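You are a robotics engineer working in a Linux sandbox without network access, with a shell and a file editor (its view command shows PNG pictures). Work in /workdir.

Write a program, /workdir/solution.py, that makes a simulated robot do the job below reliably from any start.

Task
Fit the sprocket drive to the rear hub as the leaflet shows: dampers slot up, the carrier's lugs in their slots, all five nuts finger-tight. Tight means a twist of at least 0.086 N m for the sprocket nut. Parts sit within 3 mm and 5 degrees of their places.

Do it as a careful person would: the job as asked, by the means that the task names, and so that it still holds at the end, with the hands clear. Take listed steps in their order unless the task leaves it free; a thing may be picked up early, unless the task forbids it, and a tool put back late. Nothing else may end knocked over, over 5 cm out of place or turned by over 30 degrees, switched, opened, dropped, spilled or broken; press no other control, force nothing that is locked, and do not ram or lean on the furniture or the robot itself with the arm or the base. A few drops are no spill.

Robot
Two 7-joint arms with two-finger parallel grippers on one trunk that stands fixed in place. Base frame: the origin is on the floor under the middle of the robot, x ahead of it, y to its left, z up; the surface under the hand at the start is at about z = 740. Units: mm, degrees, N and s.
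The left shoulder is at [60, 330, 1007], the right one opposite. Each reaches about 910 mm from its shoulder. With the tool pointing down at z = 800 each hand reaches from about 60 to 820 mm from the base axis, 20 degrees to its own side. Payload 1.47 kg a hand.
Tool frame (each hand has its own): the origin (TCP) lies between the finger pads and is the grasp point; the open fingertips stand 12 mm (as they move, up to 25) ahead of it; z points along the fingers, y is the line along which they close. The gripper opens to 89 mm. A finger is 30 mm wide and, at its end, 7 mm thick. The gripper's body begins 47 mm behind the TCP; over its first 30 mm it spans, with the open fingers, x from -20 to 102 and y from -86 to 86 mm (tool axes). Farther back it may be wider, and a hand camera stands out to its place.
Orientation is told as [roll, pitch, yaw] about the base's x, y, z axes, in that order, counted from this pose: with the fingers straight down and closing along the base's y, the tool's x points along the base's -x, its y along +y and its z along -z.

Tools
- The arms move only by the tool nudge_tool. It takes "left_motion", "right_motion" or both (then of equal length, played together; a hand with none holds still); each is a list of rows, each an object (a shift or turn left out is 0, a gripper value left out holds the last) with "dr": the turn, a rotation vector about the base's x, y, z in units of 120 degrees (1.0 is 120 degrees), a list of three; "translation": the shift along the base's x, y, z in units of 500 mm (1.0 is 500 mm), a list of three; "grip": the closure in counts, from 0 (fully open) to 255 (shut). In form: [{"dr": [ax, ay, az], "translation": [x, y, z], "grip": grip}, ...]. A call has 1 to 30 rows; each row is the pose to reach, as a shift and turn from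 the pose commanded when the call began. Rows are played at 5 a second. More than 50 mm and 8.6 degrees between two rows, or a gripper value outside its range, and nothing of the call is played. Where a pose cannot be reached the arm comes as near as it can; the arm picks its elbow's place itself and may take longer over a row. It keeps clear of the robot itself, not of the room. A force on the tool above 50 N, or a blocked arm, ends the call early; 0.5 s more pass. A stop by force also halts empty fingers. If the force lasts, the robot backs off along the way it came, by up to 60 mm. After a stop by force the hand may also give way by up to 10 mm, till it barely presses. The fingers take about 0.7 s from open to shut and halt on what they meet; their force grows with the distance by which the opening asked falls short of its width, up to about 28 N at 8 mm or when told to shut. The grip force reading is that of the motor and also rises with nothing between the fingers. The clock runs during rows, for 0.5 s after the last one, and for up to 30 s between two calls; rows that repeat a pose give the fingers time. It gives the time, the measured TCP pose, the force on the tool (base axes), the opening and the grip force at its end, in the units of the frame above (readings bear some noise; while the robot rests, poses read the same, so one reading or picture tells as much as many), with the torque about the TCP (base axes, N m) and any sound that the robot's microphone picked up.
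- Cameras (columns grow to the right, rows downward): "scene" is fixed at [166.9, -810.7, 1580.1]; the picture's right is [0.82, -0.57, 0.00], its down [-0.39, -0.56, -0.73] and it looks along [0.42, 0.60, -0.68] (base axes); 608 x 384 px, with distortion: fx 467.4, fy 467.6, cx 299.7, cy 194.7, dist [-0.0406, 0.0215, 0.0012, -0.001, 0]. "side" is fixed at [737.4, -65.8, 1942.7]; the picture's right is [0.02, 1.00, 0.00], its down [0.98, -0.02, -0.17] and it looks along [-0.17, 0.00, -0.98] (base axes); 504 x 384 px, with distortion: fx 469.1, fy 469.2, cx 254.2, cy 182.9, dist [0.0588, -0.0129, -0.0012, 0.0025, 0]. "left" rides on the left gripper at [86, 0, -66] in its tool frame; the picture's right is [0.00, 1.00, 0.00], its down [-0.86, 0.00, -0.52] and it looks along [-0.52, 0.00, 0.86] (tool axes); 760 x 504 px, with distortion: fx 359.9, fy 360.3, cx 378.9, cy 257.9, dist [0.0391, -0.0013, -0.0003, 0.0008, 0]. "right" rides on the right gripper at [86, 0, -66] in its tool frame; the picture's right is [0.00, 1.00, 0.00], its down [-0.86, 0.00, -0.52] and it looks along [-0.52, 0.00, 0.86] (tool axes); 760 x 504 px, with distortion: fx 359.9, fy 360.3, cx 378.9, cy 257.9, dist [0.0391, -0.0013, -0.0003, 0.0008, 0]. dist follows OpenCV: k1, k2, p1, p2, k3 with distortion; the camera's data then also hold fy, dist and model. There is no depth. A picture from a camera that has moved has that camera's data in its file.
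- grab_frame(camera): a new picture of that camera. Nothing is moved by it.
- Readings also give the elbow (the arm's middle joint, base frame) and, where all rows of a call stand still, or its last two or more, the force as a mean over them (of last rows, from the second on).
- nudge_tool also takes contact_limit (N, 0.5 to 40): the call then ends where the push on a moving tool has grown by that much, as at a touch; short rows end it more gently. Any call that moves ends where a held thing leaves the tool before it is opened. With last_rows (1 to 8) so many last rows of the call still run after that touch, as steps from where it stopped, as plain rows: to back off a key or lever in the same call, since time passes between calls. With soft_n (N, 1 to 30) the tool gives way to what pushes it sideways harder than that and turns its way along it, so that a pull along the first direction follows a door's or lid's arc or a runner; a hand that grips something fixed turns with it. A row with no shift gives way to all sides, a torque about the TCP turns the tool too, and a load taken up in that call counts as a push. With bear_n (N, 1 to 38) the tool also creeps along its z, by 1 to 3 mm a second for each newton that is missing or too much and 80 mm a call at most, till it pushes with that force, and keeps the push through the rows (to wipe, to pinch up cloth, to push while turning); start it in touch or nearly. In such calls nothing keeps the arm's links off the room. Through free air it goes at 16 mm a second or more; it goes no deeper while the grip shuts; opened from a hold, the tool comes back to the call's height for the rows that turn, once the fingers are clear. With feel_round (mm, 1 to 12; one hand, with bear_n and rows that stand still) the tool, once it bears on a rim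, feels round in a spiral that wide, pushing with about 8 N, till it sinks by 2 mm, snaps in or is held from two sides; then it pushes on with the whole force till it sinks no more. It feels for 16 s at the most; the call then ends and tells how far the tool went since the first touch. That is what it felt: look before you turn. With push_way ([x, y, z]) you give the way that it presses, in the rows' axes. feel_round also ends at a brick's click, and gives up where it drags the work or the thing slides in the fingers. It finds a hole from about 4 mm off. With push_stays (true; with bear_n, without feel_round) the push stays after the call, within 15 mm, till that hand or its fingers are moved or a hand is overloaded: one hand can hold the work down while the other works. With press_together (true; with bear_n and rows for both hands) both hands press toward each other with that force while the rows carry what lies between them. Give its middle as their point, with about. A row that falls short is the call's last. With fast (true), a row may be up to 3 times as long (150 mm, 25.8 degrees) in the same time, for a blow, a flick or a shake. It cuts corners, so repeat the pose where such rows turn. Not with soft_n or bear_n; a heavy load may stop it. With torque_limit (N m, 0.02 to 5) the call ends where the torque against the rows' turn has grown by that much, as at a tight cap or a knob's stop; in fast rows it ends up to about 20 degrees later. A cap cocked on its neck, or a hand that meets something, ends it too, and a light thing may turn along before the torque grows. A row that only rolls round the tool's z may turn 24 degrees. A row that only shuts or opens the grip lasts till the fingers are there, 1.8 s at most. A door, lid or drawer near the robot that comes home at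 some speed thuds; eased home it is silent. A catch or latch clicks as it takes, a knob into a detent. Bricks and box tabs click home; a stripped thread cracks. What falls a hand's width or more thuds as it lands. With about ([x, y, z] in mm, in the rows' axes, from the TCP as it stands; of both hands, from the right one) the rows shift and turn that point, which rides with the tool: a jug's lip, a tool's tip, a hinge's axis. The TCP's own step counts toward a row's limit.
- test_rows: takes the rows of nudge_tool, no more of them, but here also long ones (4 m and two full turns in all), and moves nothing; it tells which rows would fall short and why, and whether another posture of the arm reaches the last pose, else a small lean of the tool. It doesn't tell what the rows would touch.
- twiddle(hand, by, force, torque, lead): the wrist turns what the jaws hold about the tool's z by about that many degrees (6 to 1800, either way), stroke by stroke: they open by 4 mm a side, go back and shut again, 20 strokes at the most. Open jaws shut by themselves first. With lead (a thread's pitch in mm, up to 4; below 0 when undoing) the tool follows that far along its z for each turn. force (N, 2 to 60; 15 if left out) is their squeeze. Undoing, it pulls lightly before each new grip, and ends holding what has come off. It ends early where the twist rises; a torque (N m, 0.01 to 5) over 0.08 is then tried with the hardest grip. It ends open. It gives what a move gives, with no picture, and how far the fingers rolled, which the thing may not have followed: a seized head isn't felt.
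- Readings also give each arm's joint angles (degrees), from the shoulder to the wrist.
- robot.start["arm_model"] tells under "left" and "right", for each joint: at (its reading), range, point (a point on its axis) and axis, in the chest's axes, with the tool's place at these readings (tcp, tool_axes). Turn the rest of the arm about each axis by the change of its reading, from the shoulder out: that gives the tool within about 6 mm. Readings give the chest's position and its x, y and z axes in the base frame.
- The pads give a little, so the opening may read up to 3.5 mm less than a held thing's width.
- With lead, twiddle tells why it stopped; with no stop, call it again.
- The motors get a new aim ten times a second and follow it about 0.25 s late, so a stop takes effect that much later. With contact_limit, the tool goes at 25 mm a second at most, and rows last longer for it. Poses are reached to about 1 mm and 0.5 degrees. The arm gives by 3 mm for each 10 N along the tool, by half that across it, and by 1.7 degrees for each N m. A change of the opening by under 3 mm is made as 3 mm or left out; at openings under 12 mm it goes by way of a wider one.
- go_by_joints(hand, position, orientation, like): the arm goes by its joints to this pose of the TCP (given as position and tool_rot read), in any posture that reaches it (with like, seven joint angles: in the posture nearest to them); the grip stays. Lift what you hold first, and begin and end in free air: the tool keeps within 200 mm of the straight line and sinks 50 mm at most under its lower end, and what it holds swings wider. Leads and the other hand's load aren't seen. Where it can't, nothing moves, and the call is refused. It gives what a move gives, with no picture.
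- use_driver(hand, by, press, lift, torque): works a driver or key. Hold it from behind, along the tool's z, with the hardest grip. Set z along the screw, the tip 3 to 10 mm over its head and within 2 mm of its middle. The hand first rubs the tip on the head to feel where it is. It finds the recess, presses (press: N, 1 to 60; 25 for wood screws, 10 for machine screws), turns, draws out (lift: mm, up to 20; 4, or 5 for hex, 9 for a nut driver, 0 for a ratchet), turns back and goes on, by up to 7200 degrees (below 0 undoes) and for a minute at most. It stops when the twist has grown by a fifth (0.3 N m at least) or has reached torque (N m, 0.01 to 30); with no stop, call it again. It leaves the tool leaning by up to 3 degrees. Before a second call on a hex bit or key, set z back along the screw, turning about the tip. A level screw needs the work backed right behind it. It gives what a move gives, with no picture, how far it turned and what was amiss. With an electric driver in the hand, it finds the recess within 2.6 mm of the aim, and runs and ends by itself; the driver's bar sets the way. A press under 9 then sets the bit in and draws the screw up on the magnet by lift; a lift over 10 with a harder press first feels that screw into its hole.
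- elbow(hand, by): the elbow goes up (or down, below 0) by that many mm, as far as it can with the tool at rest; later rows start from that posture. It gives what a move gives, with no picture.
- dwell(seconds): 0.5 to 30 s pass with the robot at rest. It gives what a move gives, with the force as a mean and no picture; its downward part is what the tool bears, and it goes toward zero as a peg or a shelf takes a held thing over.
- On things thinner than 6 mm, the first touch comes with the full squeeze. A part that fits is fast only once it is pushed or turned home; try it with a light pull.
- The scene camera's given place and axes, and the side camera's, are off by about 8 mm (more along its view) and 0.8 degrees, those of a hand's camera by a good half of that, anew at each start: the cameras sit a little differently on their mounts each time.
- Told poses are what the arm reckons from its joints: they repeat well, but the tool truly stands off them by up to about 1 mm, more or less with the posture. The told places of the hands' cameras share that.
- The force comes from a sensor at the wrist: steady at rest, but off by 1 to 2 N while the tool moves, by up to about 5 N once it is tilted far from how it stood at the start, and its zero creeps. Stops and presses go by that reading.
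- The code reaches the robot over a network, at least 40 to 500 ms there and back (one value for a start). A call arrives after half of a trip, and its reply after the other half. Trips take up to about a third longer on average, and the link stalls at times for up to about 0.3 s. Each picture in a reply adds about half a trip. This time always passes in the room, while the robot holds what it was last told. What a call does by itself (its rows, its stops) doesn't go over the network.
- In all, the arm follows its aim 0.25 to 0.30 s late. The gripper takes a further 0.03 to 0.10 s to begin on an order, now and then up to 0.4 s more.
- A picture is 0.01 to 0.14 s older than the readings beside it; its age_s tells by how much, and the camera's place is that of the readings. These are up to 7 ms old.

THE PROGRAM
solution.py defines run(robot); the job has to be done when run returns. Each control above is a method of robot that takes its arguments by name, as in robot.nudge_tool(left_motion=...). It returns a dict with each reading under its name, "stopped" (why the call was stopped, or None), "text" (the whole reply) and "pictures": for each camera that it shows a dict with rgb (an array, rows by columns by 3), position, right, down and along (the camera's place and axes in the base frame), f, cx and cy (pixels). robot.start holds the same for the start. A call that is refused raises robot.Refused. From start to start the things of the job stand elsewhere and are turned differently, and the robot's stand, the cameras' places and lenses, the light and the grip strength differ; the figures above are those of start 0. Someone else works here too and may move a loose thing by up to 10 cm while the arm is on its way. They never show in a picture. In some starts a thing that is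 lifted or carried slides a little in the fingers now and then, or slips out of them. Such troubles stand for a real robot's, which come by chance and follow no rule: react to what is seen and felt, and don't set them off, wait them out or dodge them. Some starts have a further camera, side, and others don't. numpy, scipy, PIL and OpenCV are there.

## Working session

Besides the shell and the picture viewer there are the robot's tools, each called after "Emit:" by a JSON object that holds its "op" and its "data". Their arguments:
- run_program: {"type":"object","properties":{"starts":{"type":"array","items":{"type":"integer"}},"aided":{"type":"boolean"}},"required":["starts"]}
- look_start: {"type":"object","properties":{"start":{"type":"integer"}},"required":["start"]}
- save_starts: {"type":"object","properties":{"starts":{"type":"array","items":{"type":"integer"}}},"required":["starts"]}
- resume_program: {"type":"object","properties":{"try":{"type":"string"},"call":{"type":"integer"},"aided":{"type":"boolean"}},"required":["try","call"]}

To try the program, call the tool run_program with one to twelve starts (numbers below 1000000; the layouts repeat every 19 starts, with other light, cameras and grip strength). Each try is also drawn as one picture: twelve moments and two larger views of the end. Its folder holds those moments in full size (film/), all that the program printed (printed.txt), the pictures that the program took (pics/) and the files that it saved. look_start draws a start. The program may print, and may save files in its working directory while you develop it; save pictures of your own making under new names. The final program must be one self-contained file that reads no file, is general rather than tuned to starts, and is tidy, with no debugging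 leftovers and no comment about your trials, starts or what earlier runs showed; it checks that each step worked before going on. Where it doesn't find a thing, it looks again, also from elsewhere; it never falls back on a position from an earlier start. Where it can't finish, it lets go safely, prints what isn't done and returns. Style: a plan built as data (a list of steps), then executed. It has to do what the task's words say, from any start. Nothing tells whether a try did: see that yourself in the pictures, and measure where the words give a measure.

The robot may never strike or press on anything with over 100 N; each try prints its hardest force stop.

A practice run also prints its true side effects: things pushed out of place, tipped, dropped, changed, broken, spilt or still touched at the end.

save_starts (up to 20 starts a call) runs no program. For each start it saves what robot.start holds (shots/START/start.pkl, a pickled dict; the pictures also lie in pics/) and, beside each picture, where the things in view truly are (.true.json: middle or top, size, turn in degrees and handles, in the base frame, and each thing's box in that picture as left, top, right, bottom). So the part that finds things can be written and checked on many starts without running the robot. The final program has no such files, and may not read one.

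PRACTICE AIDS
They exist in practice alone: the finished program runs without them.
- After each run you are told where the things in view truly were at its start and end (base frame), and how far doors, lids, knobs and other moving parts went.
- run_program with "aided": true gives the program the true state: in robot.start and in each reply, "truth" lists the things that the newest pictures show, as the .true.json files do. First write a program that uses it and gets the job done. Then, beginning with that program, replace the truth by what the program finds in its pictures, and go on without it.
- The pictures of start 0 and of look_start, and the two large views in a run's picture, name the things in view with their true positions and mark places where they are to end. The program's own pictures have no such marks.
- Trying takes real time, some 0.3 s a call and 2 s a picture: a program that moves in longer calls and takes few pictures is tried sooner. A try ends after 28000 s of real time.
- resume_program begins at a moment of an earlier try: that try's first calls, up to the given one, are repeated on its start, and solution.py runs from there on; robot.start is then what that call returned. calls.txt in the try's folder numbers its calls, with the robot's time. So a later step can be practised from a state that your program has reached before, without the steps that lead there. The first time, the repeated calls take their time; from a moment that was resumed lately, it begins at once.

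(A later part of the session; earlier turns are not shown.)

```bash
cd /workdir && cat src/f_arms.py src/g_bench.py
```

```text
# ---------------------------------------------------------------- arms

WIDE_OPEN = 89.0
TRAVEL_Z = 985.0
FULL_STRETCH = 719.0
WRIST_LENGTH = 258.0
HARDEST_PUSH = 42.0
POSTURE = [-85, 45, 70, 115, -45, 70, 0]


class Setback(Exception):
    """A step did not go as planned."""


class Loss(Setback):
    """A part is no longer where it was held or put."""

    def __init__(self, part):
        super().__init__(f"the {part.kind.name} got away")
        self.part = part


class Arm:
    """One arm: its readings, its commanded pose, its moves, its camera and the part that it holds."""

    def __init__(self, robot, name, readings):
        self.robot, self.name, self.readings = robot, name, readings
        self.side = 1 if name == "left" else -1
        self.shoulder = np.array(readings["chest position"]) + [60.0, 330.0 * self.side, 0.0]
        self.mount = pose([86.5, 0, -65.5], axes=turn([0, -31.1, 0]) @ turn([0, 0, 90]))
        self.bias = np.zeros(3)     # what makes both arms agree on the hub's place
        self.aim = self.tool
        self.held = None            # a Part whose frame is given in the tool's
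        self.grasp = None
        self.parked = False
        self.missed = []            # poses of which the hand fell short

    def read(self, what):
        return np.array(self.readings[f"{self.name}_{what}"], float)

    @property
    def tool(self):
        axes = Rotation.from_euler("xyz", self.read("tool_rot"), degrees=True).as_matrix()
        return pose(self.read("position") + self.bias, axes=axes @ FINGERS_DOWN)

    @property
    def opening(self):
        return float(self.read("opening"))

    def call(self, control, **arguments):
        reply = getattr(self.robot, control)(**arguments)
        self.readings.update(reply)
        self.parked = False
        return reply

    def look(self):
        picture = self.robot.grab_frame(camera=self.name)["pictures"][self.name]
        return View(picture, self.mount, self.tool, self.opening)

    def heading(self, point):
        way = point[:2] - self.shoulder[:2]
        return math.degrees(math.atan2(way[1], way[0]))

    def spin(self, tool, near=160.0):
        """The tool's yaw against the line from the shoulder: about the last joint's angle plus 180."""
        return near + wrap(self.side * (yaw_and_lean(tool)[0] - self.heading(tool[:3, 3])) - near)

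    def upright(self, point, spin):
        return hand_pose(point, self.heading(point) + self.side * spin)

    def wrist(self, tool):
        """The wrist's place, counted from the shoulder."""
        return apply(tool, -WRIST_LENGTH * UP) - self.shoulder

    def within_reach(self, tool):
        """The pose, drawn level toward the shoulder if it lies beyond the arm's stretch."""
        wrist = self.wrist(tool)
        share = math.sqrt(max(FULL_STRETCH ** 2 - wrist[2] ** 2, 1.0)) / length(wrist[:2])
        return moved(tool, np.r_[wrist[:2] * min(share - 1, 0), 0])

    def way(self, goals, step=40.0, swing=8.0):
        """Poses from the commanded one through the goals, turning the way that the wrist allows."""
        def state(tool, spin):
            return np.r_[tool[:3, 3], self.heading(tool[:3, 3]) + self.side * spin, yaw_and_lean(tool)[1]]

        spin = self.spin(self.aim, self.read("joint angles")[6] + 160)
        here, poses = state(self.aim, spin), []
        for goal in goals:
            close = self.spin(goal, spin)
            spin = close if abs(close - spin) < 20 else self.spin(goal)
            change = state(goal, spin) - here
            count = max(1, math.ceil(max(length(change[:3]) / step, length(change[3:]) / swing)))
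            for k in range(1, count + 1):
                at = here + change * k / count
                poses.append(self.within_reach(hand_pose(at[:3], at[3], at[4:])))
            here = here + change
        return poses

    def rows(self, poses):
        rows, rotation = [], ORIGIN
        for goal in poses:
            short = turn_between(self.aim, goal)
            rotation = min(short, short * (1 - 360 / max(length(short), 1e-6)), key=lambda r: length(r - rotation))
            rows.append({"translation": (offset(self.aim, goal)[:3] / 500).tolist(), "dr": (rotation / 120).tolist()})
        return rows

    def play(self, poses, opening=None, **options):
        """Plays the poses as rows; gives the reason if the robot stopped them."""
        poses, restarts = list(poses), 0
        while poses:
            count = next((i for i, p in enumerate(poses[:30]) if length(turn_between(self.aim, p)) > 170), 30)
            rows = self.rows(poses[:count])
            if opening is not None:
                rows[0]["grip"] = int(np.clip(round((WIDE_OPEN - opening) / 0.3515), 0, 255)) if opening else 255
            stopped = self.call("nudge_tool", **{f"{self.name}_motion": rows}, **options)["stopped"]
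            self.aim = self.tool if stopped else poses[:count][-1]
            if stopped:
                if self.held or restarts > 1 or "left the tool" not in stopped:
                    return stopped
                restarts += 1
                count = int(np.argmin([length(offset(self.aim, p)) for p in poses[:count]]))
            del poses[:count]
        return None

    def check_hold(self):
        if self.held and abs(self.opening - self.grasp.width) > 7:
            held, self.held = self.held, None
            raise Loss(Part(held.kind, self.tool @ held.frame))

    def fall_short(self, goal):
        self.missed.append(goal)
        self.aim = self.tool
        raise Setback(f"the {self.name} hand fell short of its goal")

    def go(self, *goals, step=40.0, opening=None):
        """Moves through free air and comes to rest at the last goal."""
        way = self.way(goals, step)
        stopped = self.play(way + 2 * way[-1:], opening)
        error = offset(self.aim, self.tool)
        share = 1.0 if length(error) > 1.1 else 0.25
        self.aim = moved(self.aim, share * error[:3], share * error[3:])
        self.check_hold()
        if stopped:
            raise Setback(f"the {self.name} hand was stopped: {stopped}")
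        if length(error) > 10:
            self.fall_short(goals[-1])

    def travel(self, goal, opening=None):
        """Goes up and across, to end over the goal."""
        ends = [at_height(end, max(end[2, 3], TRAVEL_Z)) for end in (self.aim, goal)]
        if opening is not None and self.aim[2, 3] < TRAVEL_Z - 30:
            self.go(ends[0])
        self.go(*ends, step=28 if self.held else 42, opening=opening)

    def park(self):
        """Takes the hand out of the other's way, and the arm into a posture far from its joints' ends."""
        if not self.parked:
            place = np.array([400.0, 560.0 * self.side, 1100.0])
            self.play(self.way([at_height(self.aim, max(self.aim[2, 3], TRAVEL_Z)), hand_pose(place, 180)]))
            self.call("go_by_joints", hand=self.name, position=place.tolist(), orientation=[0, 0, 180], like=POSTURE)
            self.aim, self.parked = self.tool, True

    def can_follow(self, *goals):
        """Whether the arm, from its present posture, reaches each goal from above."""
        overs = [at_height(goal, TRAVEL_Z) for goal in goals]
        way = self.way([stop for over, goal in zip(overs, goals) for stop in (over, goal, over)][:-1], 250, 45)
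        return "fall short" not in self.robot.test_rows(**{f"{self.name}_motion": self.rows(way)})["text"]

    def touch(self, goal, limit, step=3.0):
        """Sinks to the goal; true if the hand met something on the way."""
        stopped = self.play(self.way([goal], step), contact_limit=limit)
        if stopped and apart(goal, self.tool) < 1.5:
            self.aim = at_height(goal, self.tool[2, 3])
        self.check_hold()
        if not stopped and length(offset(self.aim, self.tool)) > 6:
            self.fall_short(goal)
        return bool(stopped)

    def load(self):
        return np.r_[self.read("force"), self.read("moment")]

    def press(self, unloaded, force, z, hardest=HARDEST_PUSH):
        """Pushes down, giving way sideways, and harder while the tool is above z; true if it got there."""
        stalls = 0
        for _ in range(40):
            push = self.load() - unloaded
            stalls = stalls + 1 if push[2] > hardest - 3 else 0
            if stalls > 3 or (self.tool[2, 3] < z and push[2] > force):
                break
            sink = min(3.0, 0.5 * (hardest - push[2]))
            if self.play([moved(self.aim, [0.2 * push[0], 0.2 * push[1], -sink], np.clip(2 * push[3:], -1, 1))]):
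                break
        reached = self.tool
        self.play(self.way([reached], step=3))
        return reached[2, 3] < z

    def grip(self, opening):
        self.play([self.aim], opening)
        return self.opening

    def let_go(self, opening, lift=45.0):
        self.held = None
        self.grip(opening)
        self.go(raised(self.aim, lift), step=10)

    def screw_down(self):
        """Turns the nut between the fingers till it resists, and lifts them off it."""
        for _ in range(3):
            if self.call("twiddle", hand=self.name, by=1800, lead=THREAD_PITCH, torque=LEAST_TORQUE)["stopped"]:
                break
        self.aim = self.tool
        self.go(raised(self.aim, 40), step=10)

    def wrench(self, torque):
        """Grips a nut and turns it on by steps, up to that torque; gives the torque that the wrist then bears."""
        unloaded, twists = self.load()[5], [0.0] * 4
        self.grip(0)
        for _ in range(40):
            on_flats = abs(self.opening - NUT_FLATS) < 1.3      # past a corner, the jaws would snap it back
            if not on_flats or np.mean(twists) > torque or self.play([moved(self.aim, rotation=-1.2 * UP)]):
                break
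            twists = twists[1:] + [self.load()[5] - unloaded]
        return np.mean(twists)


# ---------------------------------------------------------------- what stands where

PLATE_TOP = TABLE_Z + 12


@lru_cache
def hand_boxes(opening):
    """The hand as boxes that run backward: least and most x, half width, front, and a margin for each."""
    y, tip = opening / 2, tip_length(opening)
    return np.array([(-15.5, 15.5, y + 7.6, tip, 1.5), (-15.5, 15.5, y + 13, tip - 12.7, 1.5),     # fingers
                     (-20, 20, y + 25, -12, 4), (-20, 20, y + 40, -24, 4), (-21, 21, 70, -35, 6),  # their links
                     (-27, 27, 60, -77, 6), (-59, 40, 50, -82, 8),                                 # body
                     (0, 104, 25, -48, 4), (0, 114, 25, -62, 6)])                                  # camera


def clearance(tool, opening, points):
    """The distance from the hand to the nearest of the points."""
    back, ahead, half_width, front, _ = hand_boxes(opening).T[:, :, None]
    x, y, z = apply(inverse(tool), points).T
    gaps = np.maximum([np.maximum(back - x, x - ahead), np.abs(y) - half_width, z - front], 0)
    to_wrist = math.sqrt((x * x + y * y + (z + WRIST_LENGTH) ** 2).min(initial=1e6)) - 85
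    return min(math.sqrt((gaps ** 2).sum(axis=0).min(initial=1e4)), to_wrist)


def underside(tool, opening):
    """The highest level ground that the hand stays clear of."""
    back, ahead, half_width, front, margin = hand_boxes(opening).T
    x, y, z, height = tool[2]
    return height + (np.minimum(back * x, ahead * x) - half_width * abs(y) + front * z - margin).min()


def within(points, frame, distance):
    return points[np.linalg.norm(points[:, :2] - frame[:2, 3], axis=1) < distance]


class Bench:
    """The hub with what is mounted on it, the loose parts, and whatever else the hands must miss."""

    def __init__(self, hub, views):
        self.mounted, self.loose = [Part(HUB, hub)], []
        self.dropped = {}       # for each kind, where one of them last fell
        self.astray = set()     # the kinds of which one has to be looked for
        self.update(views)
        bare = bare_table(views)
        self.room = CELL * ndimage.distance_transform_edt(bare)
        plate = repeated(line([97, -97, PLATE_TOP], [97, 97, PLATE_TOP], 4), (0, 90, 180, 270))[:, :3]
        self.fixtures = [self.leaflet(bare), plate + hub[:3, 3] * [1, 1, 0], apply(hub, arc(HUB.radius, -68)[:, :3])]

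    @property
    def hub(self):
        return self.mounted[0].frame

    def on_hub(self, kind):
        return [part for part in self.mounted if part.kind is kind]

    def lying(self, kind):
        return [part for part in self.loose if part.kind is kind]

    def lacks(self, kind):
        return kind.count - len(self.on_hub(kind)) - len(self.lying(kind))

    def covers(self, without=None):
        return [part.cover for part in self.mounted if part.kind.big and part is not without]

    def lift(self, part):
        """Notes that a hand has the part; the rest that it lay on stays in the way."""
        self.loose.remove(part)
        if part.kind.rest and part.kind not in self.dropped:
            self.fixtures.append(apply(part.frame, arc(80, 0)[:, :3]))

    def lose(self, part):
        self.mounted = [other for other in self.mounted if other is not part]
        self.dropped[part.kind] = part.frame
        self.astray.add(part.kind)

    def adopt(self, kind, seats, slack, askew):
        """Counts a loose part as mounted if it lies within so many millimetres and degrees of one of the seats."""
        for part, seat in itertools.product(self.lying(kind), seats):
            if length(offset(seat, part.frame)[:3]) < slack and length(turn_between(seat, part.frame)) < askew:
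                self.loose.remove(part)
                self.mounted.append(Part(kind, part.frame if kind.big else seat))
                return True
        return False

    def leaflet(self, bare):
        """Points on the leaflet: the wide thing behind the hub, which leans back from its foot."""
        ahead, aside = (CELLS - self.hub[:2, 3]).transpose(2, 0, 1)
        covered = (~bare & (ahead > 120) & (np.abs(aside) < 400)).astype(np.uint8)
        covered = cv2.morphologyEx(covered, cv2.MORPH_OPEN, np.ones((9, 9), np.uint8))
        wide = cv2.morphologyEx(covered, cv2.MORPH_OPEN, np.ones((21, 131), np.uint8))
        depth = CELL * np.cumsum(covered & cv2.dilate(wide, np.ones((51, 25), np.uint8)), axis=0)
        depth = ndimage.maximum_filter(depth, (3, 21))[::3, ::5]
        face = (depth > 0) & (depth < 140)
        return np.c_[CELLS[::3, ::5][face], TABLE_Z + 2 * depth[face]]

    def update(self, views, hidden=None):
        """Brings the loose parts up to date wherever the views show them; the hidden kind may lie anywhere."""
        for kind in LOOSE_KINDS:
            wanted, dropped = kind.count - len(self.on_hub(kind)), kind in self.dropped
            rest = [part for part in self.loose if part.kind is not kind]
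            others = self.mounted + rest
            found = list(filter(None, (follow(part, views, others, dropped) for part in self.lying(kind))))
            if len(found) < wanted:
                clues = blobs(views, kind, dropped)
                if dropped and kind is hidden:
                    clues = clues[:8] + self.hiding_places(kind, views)
                found += find(kind, clues, views, others + found, wanted - len(found), dropped)
            self.loose = rest + found

    def reconsider(self, part, views):
        """Judges from close views whether a fallen part is really there, and which way up."""
        kind, ground = part.kind, at_height(pose(part.outline.mean(axis=0)), max(TABLE_Z, part.outline[:, 2].min()))
        clue = Clue(ground, part.score, kind.turned([inverse(ground) @ part.frame, *map(kind.tipped, kind.tilts)]), 12)
        self.loose.remove(part)
        self.loose += find(kind, [clue], views, self.mounted + self.loose, 1, dropped=True)

    def hiding_places(self, kind, views):
        """Clues to where a fallen part may lie other than on the bare table."""
        parts, fall, poses = self.mounted + self.loose, self.dropped[kind], kind.turned(map(kind.tipped, kind.tilts))
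        if kind is DAMPER:
            return [clue for support in parts if support.kind.big for clue in lumps(views, kind, support, parts)]
        top = [part for part in self.mounted if part.kind.big][-1]
        level = top.frame[2, 3] + max(0, top.kind.face + 1)
        rings = [(self.hub, 0, 360, level + 9, 24), (fall, 0, 360, TABLE_Z + 12, 12), (fall, 55, 60, TABLE_Z + 12, 12)]
        if not kind.big:
            rings += [(self.hub, 45, 72, level + 3, 9), (self.hub, 85, 36, level, 6),
                      (self.hub, 120, 24, TABLE_Z + 6, 6)]
        clues = [Clue(at_height(pose(middle[:3, 3] + polar(radius, angle)), z), 0.7, poses, 30, depth)
                 for middle, radius, step, z, depth in rings for angle in range(0, 360, step)]
        return sorted(clues, key=lambda clue: apart(clue.spot, fall))

    def obstacles(self, without=None, sprocket_on=False):
        parts = [part for part in self.mounted + self.loose if part is not without]
        if sprocket_on:
            parts.append(Part(SPROCKET, raised(self.hub, CARRIER_SEAT + SPROCKET_SEAT)))
        return np.vstack([*self.fixtures, *(part.outline for part in parts)])

    def is_free(self, spot, kind):
        cell = np.round((spot[:2, 3] - CELLS[0, 0]) / CELL).astype(int)
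        return (self.room[tuple(cell)] > max(45, kind.radius + 15) and 170 < apart(spot, self.hub) < 450
                and all(apart(spot, part.frame) > kind.radius + part.kind.radius + 22 for part in self.loose))

    def free_spots(self, kind, near):
        """Clear places on the table, first those that lie near and in easy reach of both hands."""
        spots = [pose([460 + x, y, TABLE_Z]) for x, y in grid((180, 30), (600, 30))]
        return sorted((spot for spot in spots if self.is_free(spot, kind)),
                      key=lambda spot: length(np.abs(spot[:2, 3]) - [60, -330]) + 0.5 * apart(spot, near))


# ---------------------------------------------------------------- choosing a hand and a grasp

Move = namedtuple("Move", "cost arm part grasp goal")
LEANS = sorted({side * lean for side in (1, -1) for lean in (0, 2, 4, 6, 9, 14, 22, 30, 37, 45, 52)})


def strain(arm, tool):
    """How awkward the pose is for the arm; infinite where it can't be taken safely."""
    wrist, spin = arm.wrist(raised(tool, 25)), arm.spin(tool)
    stretch, across = length(wrist), -arm.side * arm.heading(tool[:3, 3])
    if stretch > FULL_STRETCH - 2 or not 20 < spin < 280 or across > 68 or tool[2, 2] > -0.55:
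        return math.inf
    if any(apart(tool, missed) < 12 and length(turn_between(tool, missed)) < 12 for missed in arm.missed):
        return math.inf
    extremes = max(0, stretch - 640, 310 - length(wrist[:2])) / 35
    return stretch / 150 + extremes ** 2 + ((spin - 150) / 90) ** 2 + max(0, across - 45) / 5


def effort(arm, frame, grasp, obstacles, least_room=2.0):
    """The strain of grasping at that pose, and more the nearer the hand comes to anything on its way down."""
    tool = frame @ grasp.tool
    cost, room = strain(arm, tool), 30.0
    if cost == math.inf or underside(tool, grasp.width) < TABLE_Z - 0.1:
        return math.inf
    lean = length(yaw_and_lean(tool)[1])
    near = within(obstacles, tool, 160 + 3 * lean)
    for lift in (0, 40, 80, 120):
        room = min(room, clearance(arm.within_reach(raised(tool, lift)), grasp.opening, near))
        if room < least_room:
            return math.inf
    return cost + 60 / room + lean / 4


def ranked(moves):
    return sorted((move for move in moves if move.cost < math.inf), key=lambda move: move.cost)


def any_turn(frame):
    return [frame @ pose(yaw=yaw) for yaw in range(0, 360, 30)]


def any_grasps(part):
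    """Grasps of a part in any pose: they lean about a nearly level line of closing, and miss its ground."""
    ground, height = part.outline[:, 2].min(), part.kind.shape.points[:, 2].max()
    for yaws, x, width, opening in part.kind.pinches:
        sides, tip = line([x, 0, 0], [x, 0, height], 1.0)[:, :3], tip_length(width)
        for yaw in yaws:
            middle = hand_pose([x, 0, height / 2], yaw)
            down = -(part.frame @ middle)[2, :3]
            plumb = math.degrees(math.atan2(down[0], down[2]))
            for lean in LEANS if abs(down[1]) < 0.5 else ():
                leaning = middle @ pose(axes=turn([0, plumb + lean, 0]))
                for aside, depth in itertools.product((0, 4, -4, 8, -8), (-1.5, 1, 3.5, 6)):
                    tool = leaning @ pose([aside, 0, depth - tip])
                    across, _, along = apply(inverse(tool), sides).T
                    held = np.sum((np.abs(across) < 13.5) & (along < tip - 1.5))
                    if held >= 4 and underside(part.frame @ tool, width) > ground:
                        yield Grasp(tool, width, opening, 50 / held + abs(aside) / 8)


def pickups(arms, part, options, obstacles, least_room=0.5):
    """The ways to take the part, still without a goal."""
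    return ranked(Move(grasp.cost + effort(arm, part.frame, grasp, obstacles, least_room), arm, part, grasp, None)
                  for grasp in options for arm in arms)


def direct_moves(arms, part, seats, obstacles, least_room):
    """The best few ways for one hand to bring the part to one of the seats."""
    def onward(move):
        return ranked(move._replace(cost=move.cost + strain(move.arm, seat @ move.grasp.tool), goal=seat)
                      for seat in seats)[:1]

    options = part.kind.grasps if tilt_of(part.frame) < (30 if part.kind.big else 8) else ()
    return ranked(move for pickup in pickups(arms, part, options, obstacles, least_room) for move in onward(pickup))[:3]


def landings(part):
    """(cost, pose) of the ways to set the part down; from a slight tilt it settles by itself."""
    kind = part.kind
    if tilt_of(part.frame) < 10:
        return [(0, pose())]
    return [(45 * rank + abs(tip) / 2, kind.tipped(tilt + tip)) for rank, tilt in enumerate(kind.tilts)
            for tip in ((0, 12, -12) if tilt else (0, 15, -15, 30, -30, 40, -40))]


def relay_moves(arms, part, seats, bench):
    """Ways to put the part elsewhere on the table, so that it is easier to take or stands more upright."""
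    kind, obstacles, tried = part.kind, bench.obstacles(part), []
    later, spots = bench.obstacles(part, sprocket_on=kind.round), bench.free_spots(kind, part.frame)

    def with_landing(move, cost, landing):
        drop = max(0.0, -underside(landing @ move.grasp.tool, move.grasp.width))
        steep = (landing @ move.grasp.tool)[2, 2] < -0.55
        return move._replace(cost=move.cost + cost + 4 * drop if drop < 12 and steep else math.inf,
                             goal=raised(landing, drop))

    @lru_cache(maxsize=None)
    def onward(index, yaw):
        moves = direct_moves(arms, Part(kind, spots[index] @ pose(yaw=yaw)), seats, later, least_room=12)
        return moves[0].cost if moves else math.inf

    def to_spot(move, index):
        for yaw in range(0, 360, 30):
            goal = spots[index] @ pose(yaw=yaw) @ move.goal
            cost = effort(move.arm, goal, move.grasp, obstacles)
            if cost < math.inf:
                crowd = len(within(obstacles, goal, 130)) ** 0.5
                yield move._replace(cost=cost + (crowd if tilt_of(goal) > 45 else onward(index, yaw % kind.period)),
                                    goal=goal)

    ways = itertools.product(pickups(arms, part, kind.grasps if kind.big else any_grasps(part), obstacles),
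                             landings(part))
    for move in ranked(with_landing(move, *landing) for move, landing in ways):
        if not any(move.arm is other.arm and length(turn_between(move.grasp.tool, other.grasp.tool)) < 20
                   and length(turn_between(move.goal, other.goal)) < 20 for other in tried):
            tried.append(move)
            goals = (ranked(to_spot(move, index))[:1] for index in range(len(spots)))
            yield from ranked(itertools.islice(itertools.chain.from_iterable(goals), 15))[:6:5]
        if len(tried) >= 12:
            return
```

```bash
cd /workdir && cat src/h_handling.py src/i_steps.py src/j_plan.py
```

```text
# ---------------------------------------------------------------- looking, taking, carrying

ALL_SIDES = (40, 115, 190, 265)


class Handler:
    """Finds parts and moves them about, with one arm at a time."""

    def __init__(self, robot):
        readings = dict(robot.start)
        self.arms = [Arm(robot, name, readings) for name in HANDS]
        self.bench = None
        self.source = None      # where the held part was taken from
        self.surveys = 0

    def use(self, arm):
        for other in self.arms:
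            if other is not arm:
                other.park()
        self.arm = arm
        return arm

    def survey(self):
        """Views of the whole table with both hands, from other places each time."""
        shift = (0, 110, -90)[self.surveys % 3]
        self.surveys += 1
        views = []
        for arm in self.arms:
            self.use(arm).park()
            for x, y, lean in ((360, 480, 0), (500, 480, 15), (600, 480, 25), (600, 150, 25), (500, 150, 15),
                               (360, 150, 0)):
                arm.travel(hand_pose([x, arm.side * (y + shift), 1100], 180, [0, -lean, 0]), WIDE_OPEN)
                views.append(arm.look())
        return views

    def views_of(self, spot, spins=(70, 230), back=0.0):
        """Views of the spot from several sides, with the hand drawn that far back from over it."""
        arm, views = self.arm, []
        for spin in sorted(spins, reverse=bool(arm.spin(arm.aim) > 150)):
            arm.travel(at_height(arm.upright(spot[:3, 3], spin), TRAVEL_Z) @ pose([back, 0, -0.6 * back]), WIDE_OPEN)
            views.append(arm.look())
        return views

    def close_views(self, spot):
        self.use(min(self.arms, key=lambda arm: length(spot[:3, 3] - arm.shoulder)))
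        return self.views_of(spot, (70, 170, 265), back=70)

    def views_round_hub(self):
        views = []
        for arm in reversed(self.arms):
            self.use(arm)
            views += self.views_of(self.bench.hub, ALL_SIDES, back=70)
        return views

    def look_for(self, kind):
        """Looks for a missing part: where it fell, all over the table, and at last on and about the hub."""
        bench, views, looks = self.bench, [], [self.survey, self.views_round_hub]
        if kind in bench.astray:
            looks.insert(0, lambda: self.close_views(bench.dropped[kind]))
        for look in looks:
            known = bench.lying(kind)
            views += look()
            bench.update(views, hidden=kind if look is looks[-1] else None)
            for part in bench.lying(kind):
                if kind in bench.dropped and all(part.distance(other) > 5 for other in known):
                    bench.reconsider(part, self.close_views(part.frame))
            if not bench.lacks(kind):
                break
        bench.astray.discard(kind)

    def approach(self, part, options, height):
        """Brings the hand that does it most easily over a mounted part; gives it, and its pose at the part."""
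        moves = ranked(Move(grasp.cost + strain(arm, part.frame @ grasp.tool) + 4 * (arm is not self.arm),
                            arm, part, grasp, None) for arm in self.arms for grasp in options)
        if not moves:
            raise Setback(f"no hand reaches the {part.kind.name}")
        arm, tool = self.use(moves[0].arm), part.frame @ moves[0].grasp.tool
        arm.travel(tool, moves[0].grasp.opening)
        arm.go(raised(tool, height))
        return arm, tool

    def can_do(self, move):
        arm = self.use(move.arm)
        tools = [frame @ move.grasp.tool for frame in (move.part.frame, move.goal)]
        if not arm.parked and arm.can_follow(*tools):
            return True
        arm.park()
        return arm.can_follow(*tools)

    def pick(self, moves):
        """Takes a part by the first of moves() that can be done, after a look from above; gives that move."""
        seen = None
        for _ in range(10):
            move = next(filter(self.can_do, moves()), None)
            if move is None:
                return None
            arm, tool = move.arm, move.part.frame @ move.grasp.tool
            if seen is not None and apart(seen, move.part.frame) < 15 and self.take(move):
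                return move
            seen = move.part.frame
            arm.travel(hand_pose(tool[:3, 3], yaw_and_lean(tool)[0]), WIDE_OPEN)
            self.bench.update([arm.look()])
        raise Setback("no part stayed where it was seen")

    def take(self, move):
        """Grips the part after a last look from close by; false if it is not there."""
        arm, part, grasp, shape = move.arm, move.part, move.grasp, move.part.kind.shape
        tool = part.frame @ grasp.tool
        arm.travel(tool, grasp.opening)
        if clearance(tool, grasp.opening, self.bench.obstacles(part)) < 10 and arm.touch(raised(tool, 35), 8, step=5):
            arm.fall_short(tool)
        arm.go(raised(tool, 35))
        view, covers = arm.look(), self.bench.covers()
        starts = search(shape, [part.frame], [view], grid((3, 0.5), (3, 0.5), (0, 1)), covers)
        frame, fit = best_fit(shape, starts, [view], LYING, covers)
        frame = frame if fit > 0.4 and view.steepness(frame[:3, 3]) > 0.6 else part.frame
        tool = frame @ grasp.tool
        if fit > 0.2:
            arm.touch(tool, limit=6, step=5)
            if arm.tool[2, 3] > tool[2, 3] + 2.5:
                arm.fall_short(tool)
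        if fit <= 0.2 or abs(arm.grip(0) - grasp.width) > 3.5:
            self.bench.loose.remove(part)
            arm.let_go(grasp.opening)
            if part.kind in self.bench.dropped:
                raise Loss(part)
            return False
        in_hand = inverse(grasp.tool)
        in_hand[[0, 2], 3] = (inverse(arm.tool) @ frame)[[0, 2], 3]
        arm.held, arm.grasp, self.source = Part(part.kind, in_hand), grasp, frame
        self.bench.lift(part)
        arm.go(raised(arm.aim, 15), step=5)
        return True

    def route(self, goal):
        """Level stops on the way to the goal: the hand turns before it is over the hub, and goes round the axle."""
        arm, hub = self.arm, self.bench.hub
        goal = at_height(goal, arm.aim[2, 3])
        if apart(goal, hub) > HUB.radius or apart(arm.aim, hub) < HUB.radius:
            return [goal]
        back = offset(goal, arm.aim)[:3] / apart(goal, arm.aim)
        stops = [moved(goal, min(230, apart(goal, arm.aim)) * back)]
        aside, to_axle = np.cross(UP, back), offset(goal, hub)[:3] * [1, 1, 0]
        if not arm.held.kind.big and to_axle @ back > 15:
            stops.append(moved(goal, to_axle - math.copysign(56, to_axle @ aside) * aside))
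        return [moved(stop, rotation=(arm.heading(stop[:3, 3]) - arm.heading(goal[:3, 3])) * UP)
                for stop in stops] + [goal]

    def carry(self, goal):
        """Takes the held part to the tool's goal, no higher than it must, so that a slip does little harm."""
        arm, held, bench = self.arm, self.arm.held, self.bench
        unseen = sum(map(bench.lacks, LOOSE_KINDS)) - 1
        obstacles, floor = bench.obstacles(), TABLE_Z + (22 if unseen else 2)

        def clear_height(tool):
            near, outline = within(obstacles, tool, 400), apply(tool, held.outline)
            ground = near[KDTree(outline[:, :2]).query(near[:, :2])[0] < 15, 2].max(initial=floor)
            tool = raised(tool, 12 - min(outline[:, 2].min() - ground, underside(tool, arm.grasp.width) - floor))
            while tool[2, 3] < TRAVEL_Z and clearance(arm.within_reach(tool), arm.grasp.width, near) < 10:
                tool = raised(tool, 10)
            return tool[2, 3]

        way = [arm.aim, *arm.way(self.route(goal), step=28, swing=7.9)]
        heights = ndimage.maximum_filter1d([clear_height(tool) for tool in way], 3)
        heights = np.minimum(np.maximum.accumulate(heights), np.maximum.accumulate(heights[::-1])[::-1])
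        arm.go(*map(at_height, way, heights), goal, step=30)

    def put_down(self, spot):
        arm, part = self.arm, Part(self.arm.held.kind, spot)
        tool = spot @ inverse(arm.held.frame)
        self.carry(raised(tool, 12))
        arm.touch(raised(tool, -2), limit=4, step=1.5)
        if part.kind in self.bench.dropped:
            self.bench.lose(part)
        else:
            self.bench.loose.append(part)
        arm.let_go(arm.grasp.opening)

    def fetch(self, kind, seats, slack=2.5):
        """Gets a part into a hand and gives the seat for it; None if one has fallen that near into a seat."""
        bench = self.bench

        def moves():
            parts = sorted(bench.lying(kind), key=lambda part: apart(part.frame, self.arm.aim))
            parts = [part for part in parts if part.frame[2, 3] > bench.hub[2, 3] + DAMPER_SEAT - 3] or parts
            for room, part in itertools.product((10, 4), parts):
                yield from direct_moves(self.arms, part, seats, bench.obstacles(part), room)
            for part in parts:
                yield from relay_moves(self.arms, part, seats, bench)

        for _ in range(6):
            if kind in bench.astray:
                self.look_for(kind)
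            if bench.adopt(kind, seats, slack, askew=18):
                return None
            move = self.pick(moves)
            if move is None and bench.adopt(kind, seats, slack, askew=40):
                return None
            if move is None:
                self.look_for(kind)
                raise Setback(f"no {kind.name} lay where a hand can take it")
            if any(move.goal is seat for seat in seats):
                return move.goal
            self.put_down(move.goal)
        raise Setback(f"the {kind.name} did not come to lie so that it can be mounted")


# ---------------------------------------------------------------- the assembly

class Fitter(Handler):
    """The job's actions: each checks its result, raises Setback if it is amiss, and may be repeated."""

    def take_stock(self):
        views = self.survey()
        for arm in self.arms:
            mount_roughly([view for view in views if view.mount is arm.mount][1:5])
        found = find(HUB, blobs(views, HUB), views, [], 1)
        if not found:
            raise Setback("the hub is not to be seen")
        hubs = []
        for arm in reversed(self.arms):
            self.use(arm)
            hub, fit = mount_exactly(self.views_of(found[0].frame, ALL_SIDES), found[0].frame)
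            if fit < 0.45:
                raise Setback(f"the {arm.name} camera does not show the hub where it was expected")
            hubs.append(hub)
        self.arm.bias += (hubs[0][:3, 3] - hubs[1][:3, 3]) * [1, 1, 0]
        self.arm.aim = self.arm.tool
        self.bench = Bench(hubs[0], views)

    def make_room(self):
        """Moves away the small parts that the hands could not get at under the mounted sprocket."""
        bench, seats = self.bench, any_turn(raised(self.bench.hub, 20))

        def moves():
            for part in bench.lying(COLLAR) + bench.lying(NUT):
                later = bench.obstacles(part, sprocket_on=True)
                tall = later[later[:, 2] > TABLE_Z + 45]
                if apart(part.frame, bench.hub) < 220 and not direct_moves(self.arms, part, seats, tall, least_room=10):
                    yield from relay_moves(self.arms, part, seats, bench)

        for _ in range(NUT.count + COLLAR.count):
            for kind in list(bench.astray):
                self.look_for(kind)
            move = self.pick(moves)
            if move is None:
                return
            self.put_down(move.goal)

    def hover(self, seat, height):
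        """Brings the held part over its seat and looks how it lies in the hand; gives the tool's pose at the seat."""
        arm, held, kind = self.arm, self.arm.held, self.arm.held.kind
        self.carry(raised(seat, height) @ inverse(held.frame))
        views, depth = [arm.look().in_hand()], 0 if kind.round else 6
        starts = search(kind.shape, [held.frame], views, grid((6, 0.5), (0, 1), (depth, 0.5)))
        frame, fit = best_fit(kind.shape, starts, views, (4, 0.3, depth, 0.3, 4, 1))
        if kind is DAMPER:      # black rubber looks a little smaller than it is, and so farther off
            frame = moved(frame, [1.1, 0, -0.8])
        slid = length(offset(held.frame, frame)[:3]) > 2.2
        if fit < 0.25 or (slid and kind is NUT):
            raise Setback(f"the {kind.name} has shifted in the fingers")
        if slid:
            held.frame = frame
        tool = seat @ inverse(held.frame)
        arm.go(raised(tool, height - 3), step=3)
        return tool

    def measure(self, part, views, depth=2):
        """Fits a mounted part anew, up to that far higher or lower than it was."""
        shape, covers = part.kind.shape, self.bench.covers(without=part)
        guesses = [part.frame @ pose(yaw=yaw) for yaw in (range(0, 60, 10) if part.kind is NUT else [0])]
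        starts = search(shape, guesses, views, grid((3, 1), (3, 1), (depth, 1)), covers)
        frame, fit = best_fit(shape, starts, views, (2, 2, 2, 1, 1, 5), covers)
        if fit < (NUT.least_fit if part.kind is NUT else 0.4):
            raise Loss(part)
        part.frame = frame
        return frame

    def check_seat(self, kind, seat):
        part = self.bench.on_hub(kind)[0]
        if not is_seated(self.measure(part, self.views_of(self.bench.hub)), seat):
            raise Loss(part)

    def set_damper(self, number):
        bench = self.bench
        if len(bench.on_hub(DAMPER)) > number:
            return
        pockets = [bench.hub @ pose(yaw=36 + yaw) @ pose([POCKET_RADIUS, 0, DAMPER_SEAT]) for yaw in FIFTHS]
        empty = [pocket for pocket in pockets if all(apart(pocket, part.frame) > 20 for part in bench.on_hub(DAMPER))]
        seat = self.fetch(DAMPER, empty, slack=21)
        if seat is not None:
            arm, tool = self.arm, self.hover(seat, 32)
            unloaded = arm.load()
            arm.touch(raised(tool, 11), limit=8)
            if not arm.press(unloaded, 0, tool[2, 3] + 13, hardest=20) and arm.tool[2, 3] > tool[2, 3] + 19:
                raise Setback("the damper does not enter its pocket")
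            bench.mounted.append(Part(DAMPER, seat))
            arm.let_go(38, lift=52)

    def press_damper(self, number):
        damper = self.bench.on_hub(DAMPER)[number]
        arm, tool = self.approach(damper, grasps((0, 180), 22, 19, 19), 26)
        unloaded = arm.load()
        arm.touch(tool, limit=6, step=5)
        home = arm.press(unloaded, 24, tool[2, 3] + 1.5)
        absent = arm.tool[2, 3] < tool[2, 3] - 8
        arm.go(raised(tool, 45), step=15)
        if absent:
            raise Loss(damper)
        if not home:
            raise Setback("the damper stands proud of its pocket")

    def set_carrier(self):
        bench = self.bench
        if bench.on_hub(CARRIER):
            return
        seat = self.fetch(CARRIER, [bench.hub @ pose([0, 0, CARRIER_SEAT], 36 + yaw) for yaw in FIFTHS])
        if seat is not None:
            arm, tool = self.arm, self.hover(seat, 76)
            unloaded = arm.load()
            arm.touch(tool, limit=8, step=5)
            if not arm.press(unloaded, 14, tool[2, 3] + 2.0):
                raise Setback("the carrier's lugs do not go into the slots")
            bench.mounted.append(Part(CARRIER, seat))
            arm.let_go(60)

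    def check_carrier(self):
        self.check_seat(CARRIER, raised(self.bench.hub, CARRIER_SEAT))

    def on_carrier(self, height, yaw=0.0, radius=0.0):
        """An upright pose in the frame of the seated carrier."""
        carrier = at_height(self.bench.on_hub(CARRIER)[0].frame, self.bench.hub[2, 3] + CARRIER_SEAT)
        return pose(carrier[:3, 3], yaw_of(carrier) + yaw) @ pose([radius, 0, height])

    def views_of_carrier(self):
        """Views of the hub, by which the carrier is followed: it has some play in the dampers."""
        carrier, views = self.bench.on_hub(CARRIER)[0], self.views_of(self.bench.hub)
        carrier.frame, _ = refine(CARRIER.shape, carrier.frame, views, (1, 1, 0, 0, 0, 2),
                                  [part.cover for part in self.bench.mounted if part.kind in (HUB, SPROCKET, NUT)])
        return views

    def lay_sprocket(self):
        """The sprocket is carried by its inner ring, so it can only be laid on top of the boss, off centre."""
        if self.bench.on_hub(SPROCKET):
            return
        seat = self.fetch(SPROCKET, [self.on_carrier(CARRIER_TOP, yaw) for yaw in FIFTHS], slack=20)
        if seat is not None:
            arm = self.arm
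            outward = (seat @ inverse(arm.held.frame))[:2, 3] - seat[:2, 3]
            seat = moved(seat, np.r_[8 * outward / length(outward), 0])
            tool = self.hover(seat, 40)
            arm.touch(raised(tool, -3), limit=6, step=4)
            if arm.tool[2, 3] > tool[2, 3] + 8:
                raise Setback("the sprocket met something above the carrier")
            self.bench.mounted.append(Part(SPROCKET, seat))
            arm.let_go(49)

    def seat_sprocket(self):
        """Slides the sprocket by its rim till it drops over the boss and the studs."""
        sprocket = self.bench.on_hub(SPROCKET)[0]
        for _ in range(4):
            frame = self.measure(sprocket, self.views_of_carrier(), depth=20)
            seat = min((self.on_carrier(SPROCKET_SEAT, yaw) for yaw in FIFTHS),
                       key=lambda seat: length(turn_between(seat, frame)))
            if is_seated(frame, seat):
                return
            rims = [grasp._replace(cost=-apart(frame @ grasp.tool, seat))
                    for grasp in grasps((90, -90), -4, 21.3, 30, radius=93.7, places=FIFTHS)]
            arm, tool = self.approach(sprocket, rims, 20)
            if not arm.touch(tool, limit=5, step=5) and abs(arm.grip(0) - 21.3) < 3.5:
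                tool = seat @ inverse(frame) @ tool
                arm.play(arm.way([at_height(tool, arm.aim[2, 3] + 1)] * 3 + [raised(tool, -2)], step=1.0))
                sprocket.frame = seat
            arm.let_go(30)
        raise Setback("the sprocket does not go down over the studs")

    def start_nut(self, number):
        if len(self.bench.on_hub(NUT)) > number:
            return
        stud = self.on_carrier(CARRIER_TOP, 36 + 144 * number, STUD_RADIUS)
        seat = self.fetch(NUT, any_turn(stud), slack=0)
        arm, tool = self.arm, self.hover(seat, 10)
        arm.touch(raised(tool, -8), limit=4, step=2)
        if not -4.5 < arm.tool[2, 3] - tool[2, 3] < 2.2:
            raise Setback("the nut does not sit on its stud")
        arm.held = None
        self.bench.mounted.append(Part(NUT, seat))
        arm.screw_down()

    def straddle(self, nut):
        """Lowers the open fingers of a hand over a mounted nut."""
        arm, tool = self.approach(nut, [grasp._replace(opening=28) for grasp in NUT.grasps], 16)
        if arm.touch(tool, limit=5, step=4):
            raise Setback("the fingers do not go over the nut")
        return arm

    def check_nut(self, number):
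        """Looks whether the nut is down on the sprocket, and turns it on if it is not."""
        nut = self.bench.on_hub(NUT)[number]
        for _ in range(3):
            if self.measure(nut, self.views_of_carrier(), depth=11)[2, 3] < self.on_carrier(NUT_SEAT)[2, 3] + 2.5:
                return
            self.straddle(nut).screw_down()
        raise Setback("the nut does not run down its stud")

    def tighten_nut(self, number):
        """Feels for the nut's flats and twists it by them."""
        arm = self.straddle(self.bench.on_hub(NUT)[number])
        for _ in range(4):
            torque = arm.wrench(FULL_TORQUE)
            if torque > LEAST_TORQUE:
                arm.let_go(28)
                print(f"Nut {number + 1} is tight: {torque:.2f} N m.")
                return
            arm.grip(28)
            arm.go(moved(arm.aim, rotation=15 * UP))
        raise Setback("the nut does not come tight")

    def set_collar(self):
        if self.bench.on_hub(COLLAR):
            return
        seat = self.fetch(COLLAR, any_turn(at_height(self.bench.hub, self.on_carrier(CARRIER_TOP)[2, 3])))
        if seat is not None:
            arm, tool = self.arm, self.hover(seat, 33)
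            unloaded = arm.load()
            arm.touch(tool, limit=5)
            if not arm.press(unloaded, 6, tool[2, 3] + 2.5, hardest=30):
                raise Setback("the collar does not slide down the axle")
            self.bench.mounted.append(Part(COLLAR, seat))
            arm.let_go(arm.grasp.opening)

    def check_collar(self):
        self.check_seat(COLLAR, self.on_carrier(CARRIER_TOP))

    def stand_clear(self):
        for arm in self.arms:
            arm.park()

    def recover(self):
        """Frees the working hand: it backs off, puts back what it holds and goes aside."""
        arm = self.arm
        arm.play(arm.way([arm.tool, raised(arm.tool, 30)], step=4))
        arm.check_hold()
        if arm.held:
            self.put_down(self.source)
        arm.park()


def is_seated(frame, seat):
    return length(offset(seat, frame)[:3]) < 2.8 and tilt_of(frame) < 4


# ---------------------------------------------------------------- the plan

Step = namedtuple("Step", "words actions arguments", defaults=[()])
TRIES = 10

FREE_THE_HAND = Step("free the hand", [Fitter.recover])
PLAN = [
    Step("find the hub and the parts", [Fitter.take_stock]),
    Step("move small parts away from the hub", [Fitter.make_room]),
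    *(Step(f"fit damper {n + 1}, slot up", [Fitter.set_damper, Fitter.press_damper], (n,)) for n in range(5)),
    Step("set the carrier's lugs into the slots", [Fitter.set_carrier, Fitter.check_carrier]),
    Step("lower the sprocket over the studs", [Fitter.lay_sprocket, Fitter.seat_sprocket]),
    *(Step(f"screw on nut {n + 1}", [Fitter.start_nut, Fitter.check_nut], (n,)) for n in range(5)),
    *(Step(f"tighten nut {n + 1}", [Fitter.tighten_nut], (n,)) for n in range(5)),
    Step("slide the collar onto the axle", [Fitter.set_collar, Fitter.check_collar]),
    Step("take the hands clear", [Fitter.stand_clear]),
]


def attempt(robot, fitter, step):
    """Does the step once; true if it worked."""
    try:
        for action in step.actions:
            action(fitter, *step.arguments)
    except (Setback, robot.Refused) as trouble:
        print(f"Could not {step.words}: {trouble}.")
        if isinstance(trouble, Loss):
            fitter.bench.lose(trouble.part)
        return False
    return True


def run(robot):
    fitter = Fitter(robot)
    for index, step in enumerate(PLAN):
        for _ in range(TRIES):
            if attempt(robot, fitter, step):
                break
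            any(attempt(robot, fitter, FREE_THE_HAND) for _ in range(TRIES))
        else:
            print("Not done: " + "; ".join(step.words for step in PLAN[index:-1]) + ".")
            return
    print("The sprocket drive is fitted.")
```

```bash
cd /workdir && diff -r src src_027 && echo same; ls runs/027_start136 runs/027_start137 | head -40; cat mk.sh st.sh lc.sh; cat dev/res.py; cat dev/logwrap.py
```

```text
same
runs/027_start136:
calls.txt
film
film.png
meta.pkl
pics
printed.txt
solution.py
states.pkl

runs/027_start137:
calls.txt
film
film.png
meta.pkl
pics
printed.txt
solution.py
states.pkl
#!/bin/sh
# mk.sh [extra files]: builds solution.py with the logging wrapper
cd /workdir; cat src/*.py "$@" dev/logwrap.py > solution.py; python3 -m py_compile solution.py; date
#!/bin/sh
# st.sh NNN [width] [maxlines] [start]: troubles in each start of a run
for d in /workdir/runs/$1_start${4:-*}; do echo "== $(basename $d) $(grep '^real' $d/printed.txt) $(grep -c 'drive is fitted' $d/printed.txt)"; awk '/^  #/{n=$1} /^Could|^Not done|Error|Traceback|~ bench p|passed its limit/ || (/~ move/ && !/tilt 0 lean [0-9]+ w/) {print n, $0}' $d/printed.txt | sed -E "s/\.0([],])/\1/g; s/, /,/g; s/'//g; s/ +~ (bench )?/ /; s/gone \[\] //; s/ new \[\]//; s/Could not [^:]*:/!/; s/reconsider.*->/=>/; s/0\.([0-9])/.\1/g; s/nudge.*(passed its limit at [0-9]+).*/\1/" | cut -c1-${2:-130} | head -${3:-40}; done
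#!/bin/sh
# lc.sh NNN start from to : log between two calls
awk -v a=$3 -v b=$4 '/^  #/{n=substr($1,2)+0} n>=a&&n<=b' /workdir/runs/$1_start$2/printed.txt | sed -E "s/nudge//; s/ t [0-9.]+//; s/, /,/g; s/'contact_limit': /cl/; s/stopped in row ([0-9]+) \((left|right) hand\):/@\1/; s/; the commanded pose is now the measured one//; s/ M \[[^]]*\]/${5:+&}/; s/\[-?0\.[0-9],-?0\.[0-9],(-?[0-9.]+)\] F/\1 F/; s/  */ /g"
# res.py RUN CALL [last step]: writes dev/_state.py, which resumes the plan from that saved state
import sys,pickle,gzip,base64
S=pickle.load(gzip.open(f'/workdir/runs/{sys.argv[1]}/states.pkl'))
if len(sys.argv)<3: print({k:v['step'] for k,v in S.items()}); sys.exit()
d=S[int(sys.argv[2])]; end=int(sys.argv[3])+1 if len(sys.argv)>3 else -1
open('/workdir/dev/_state.py','w').write('''
import pickle,gzip,base64
_S=pickle.loads(gzip.decompress(base64.b64decode(%r)))
def _restore(F):
    K={k.name:k for k in (HUB,*LOOSE_KINDS)}; d=_S['bench']
    F.bench=b=Bench.__new__(Bench); b.__dict__.update(d); b.mounted,b.loose=([Part(K[n],T) for n,T in d[k]] for k in('mounted','loose'))
    b.dropped={K[k]:v for k,v in d['dropped'].items()}; b.astray={K[k] for k in d['astray']}; F.arm=F.arms[_S['arm']]
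    for a,s in zip(F.arms,_S['arms']): a.__dict__.update(s)
PLAN[:]=[Step('restore',[_restore])]+PLAN[_S['step']:%d]+PLAN[-1:]
'''%(base64.b64encode(gzip.compress(pickle.dumps(d))),end))

import pickle, time as _time, sys as _sys
def _r(x,n=1): return np.round(np.asarray(x,float),n).tolist()
class Logged:
    def __init__(s,r):
        s.r=r; s.start=r.start; s.Refused=r.Refused; s.last=dict(r.start); s.pics=[]; s.n=0; s.t0=_time.time(); s.h='left'
    def __getattr__(s,name):
        def f(**k):
            s.n+=1
            r=getattr(s.r,name)(**k)
            if name=='grab_frame':
                h=k['camera']; p=dict(r['pictures'][h]); p['hand']=h; p['tag']='c%d'%s.n; p['call']=s.n; p['truth']=r.get('truth')
                p['state']={a:b for a,b in s.last.items() if a not in('pictures','text','arm_model','truth')}
                p['sum']=int(p.pop('rgb').astype(int).sum()); s.pics.append(p); print('  #%d pic %d %s'%(s.n,len(s.pics)-1,h))
            elif name=='test_rows':
                if 'every row' not in r['text']: print('  #%d test'%s.n,r['text'][:160])
            else:
                s.last.update(r); h=k.get('hand') or ('left' if 'left_motion' in k else 'right' if 'right_motion' in k else s.h); s.h=h
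                extra=[l for l in r['text'].split('\n') if not l.startswith(('left','right','chest','time','stops so far'))]
                o={a:b for a,b in k.items() if 'motion' not in a and a!='hand'}
                print('  #%d'%s.n,h[0],name[:5],o or '','t',r['time'],r[h+'_position'],r[h+'_tool_rot'],'F',r[h+'_force'],'M',r[h+'_moment'],'o',r[h+'_opening'],r[h+'_finger_force'],'j',int(r[h+'_joint angles'][6]),' | '.join(extra).replace('the force on the tool changed by as much as was asked; the commanded pose now lies on the row\'s line, as far along as the tool got','touch'))
            return r
        return f
_bf=best_fit
def best_fit(shape,starts,views,*a,**k):
    T,f=_bf(shape,starts,views,*a,**k); fr=_sys._getframe(1); who=fr.f_code.co_name
    if who in dir(Fitter):
        p=fr.f_locals.get('held') or fr.f_locals['part']
        print('  ~',who,[p.kind.name],'p%d'%(len(_L.pics)-1),_r(T[:3,3]),round(yaw_of(T),1),'d',_r(offset(p.frame,T)),'fit',round(f,2))
    return T,f
_take=Handler.take
def _tk(s,m):
    T=m.part.frame@m.grasp.tool; G=m.goal@m.grasp.tool
    print('  ~ move',m.arm.name,m.part.kind.name,_r(m.part.frame[:3,3],0),'tilt',round(tilt_of(m.part.frame)),'lean',round(length(yaw_and_lean(T)[1])),'w',m.grasp.width,'->',_r(m.goal[:3,3],0),'tilt',round(tilt_of(m.goal)),'lean',round(length(yaw_and_lean(G)[1])),'cost',round(m.cost))
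    return _take(s,m)
Handler.take=_tk
_rec=Bench.reconsider
def _reconsider(s,p,views):
    n=len(s.loose); _rec(s,p,views); d=lambda p:(p.kind.name,_r(p.frame[:3,3],0),round(tilt_of(p.frame)),round(p.fit,2))
    print('  ~ bench p%d reconsider'%(len(_L.pics)-1),d(p),'->',d(s.loose[-1]) if len(s.loose)==n else None)
Bench.reconsider=_reconsider
_mx=mount_exactly
def mount_exactly(views,hub):
    m0=views[0].mount.copy(); T,f=_mx(views,hub); print('  ~ mount',_r(offset(m0,views[0].mount),2),'hub',_r(T[:3,3],2),round(yaw_of(T),2),'fit',round(f,2)); return T,f
_upd=Bench.update
def _update(s,views,*a,**k):
    old=list(s.loose); _upd(s,views,*a,**k)
    diff=lambda A,B:[(p.kind.name,_r(p.frame[:3,3],0),round(tilt_of(p.frame)),round(p.fit,2)) for p in A if all(apart(p.frame,q.frame)>8 or p.kind is not q.kind for q in B)]
    if not hasattr(s,'room'): print('  ~ bench',''.join(str(len(s.lying(k))) for k in LOOSE_KINDS))
    elif diff(old,s.loose) or diff(s.loose,old): print('  ~ bench p%d gone'%(len(_L.pics)-1),diff(old,s.loose),'new',diff(s.loose,old))
Bench.update=_update
_att=attempt; _states={}
def _dump(F):
    P=lambda p:p and (p.kind.name,p.frame.copy())
    b=F.bench and {k:([P(p) for p in v] if k in('mounted','loose') else v.astype(np.uint8) if k=='room' else {a.name:c.copy() for a,c in v.items()} if k=='dropped' else [a.name for a in v] if k=='astray' else copy.deepcopy(v)) for k,v in vars(F.bench).items()}
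    return dict(call=_L.n,bench=b,arm=F.arms.index(F.arm),arms=[dict(mount=a.mount.copy(),bias=a.bias.copy(),aim=a.aim.copy(),parked=a.parked) for a in F.arms])
def attempt(robot,fitter,step):
    i=[k for k,s in enumerate(_PLAN) if s is step]
    print('STEP',i,step.words,'call',_L.n,'t',_L.last['time'])
    if i: _states[_L.n]=dict(_dump(fitter),step=i[0],pic=len(_L.pics))
    return _att(robot,fitter,step)
_run=run; _PLAN=list(PLAN)
def run(robot):
    global _L
    _L=L=Logged(robot)
    try: _run(L)
    finally:
        import gzip
        pickle.dump(L.pics,open('meta.pkl','wb')); f=gzip.open('states.pkl','wb'); pickle.dump(_states,f); f.close(); print('real',round(_time.time()-L.t0),'sim',L.last['time']); print(' '*2500)
_wr=Arm.wrench
def _wrench0(s,t):
    v=_wr(s,t); print('  ~ wrench %.2f o %.1f'%(v,s.opening)); return v
Arm.wrench=_wrench0
```

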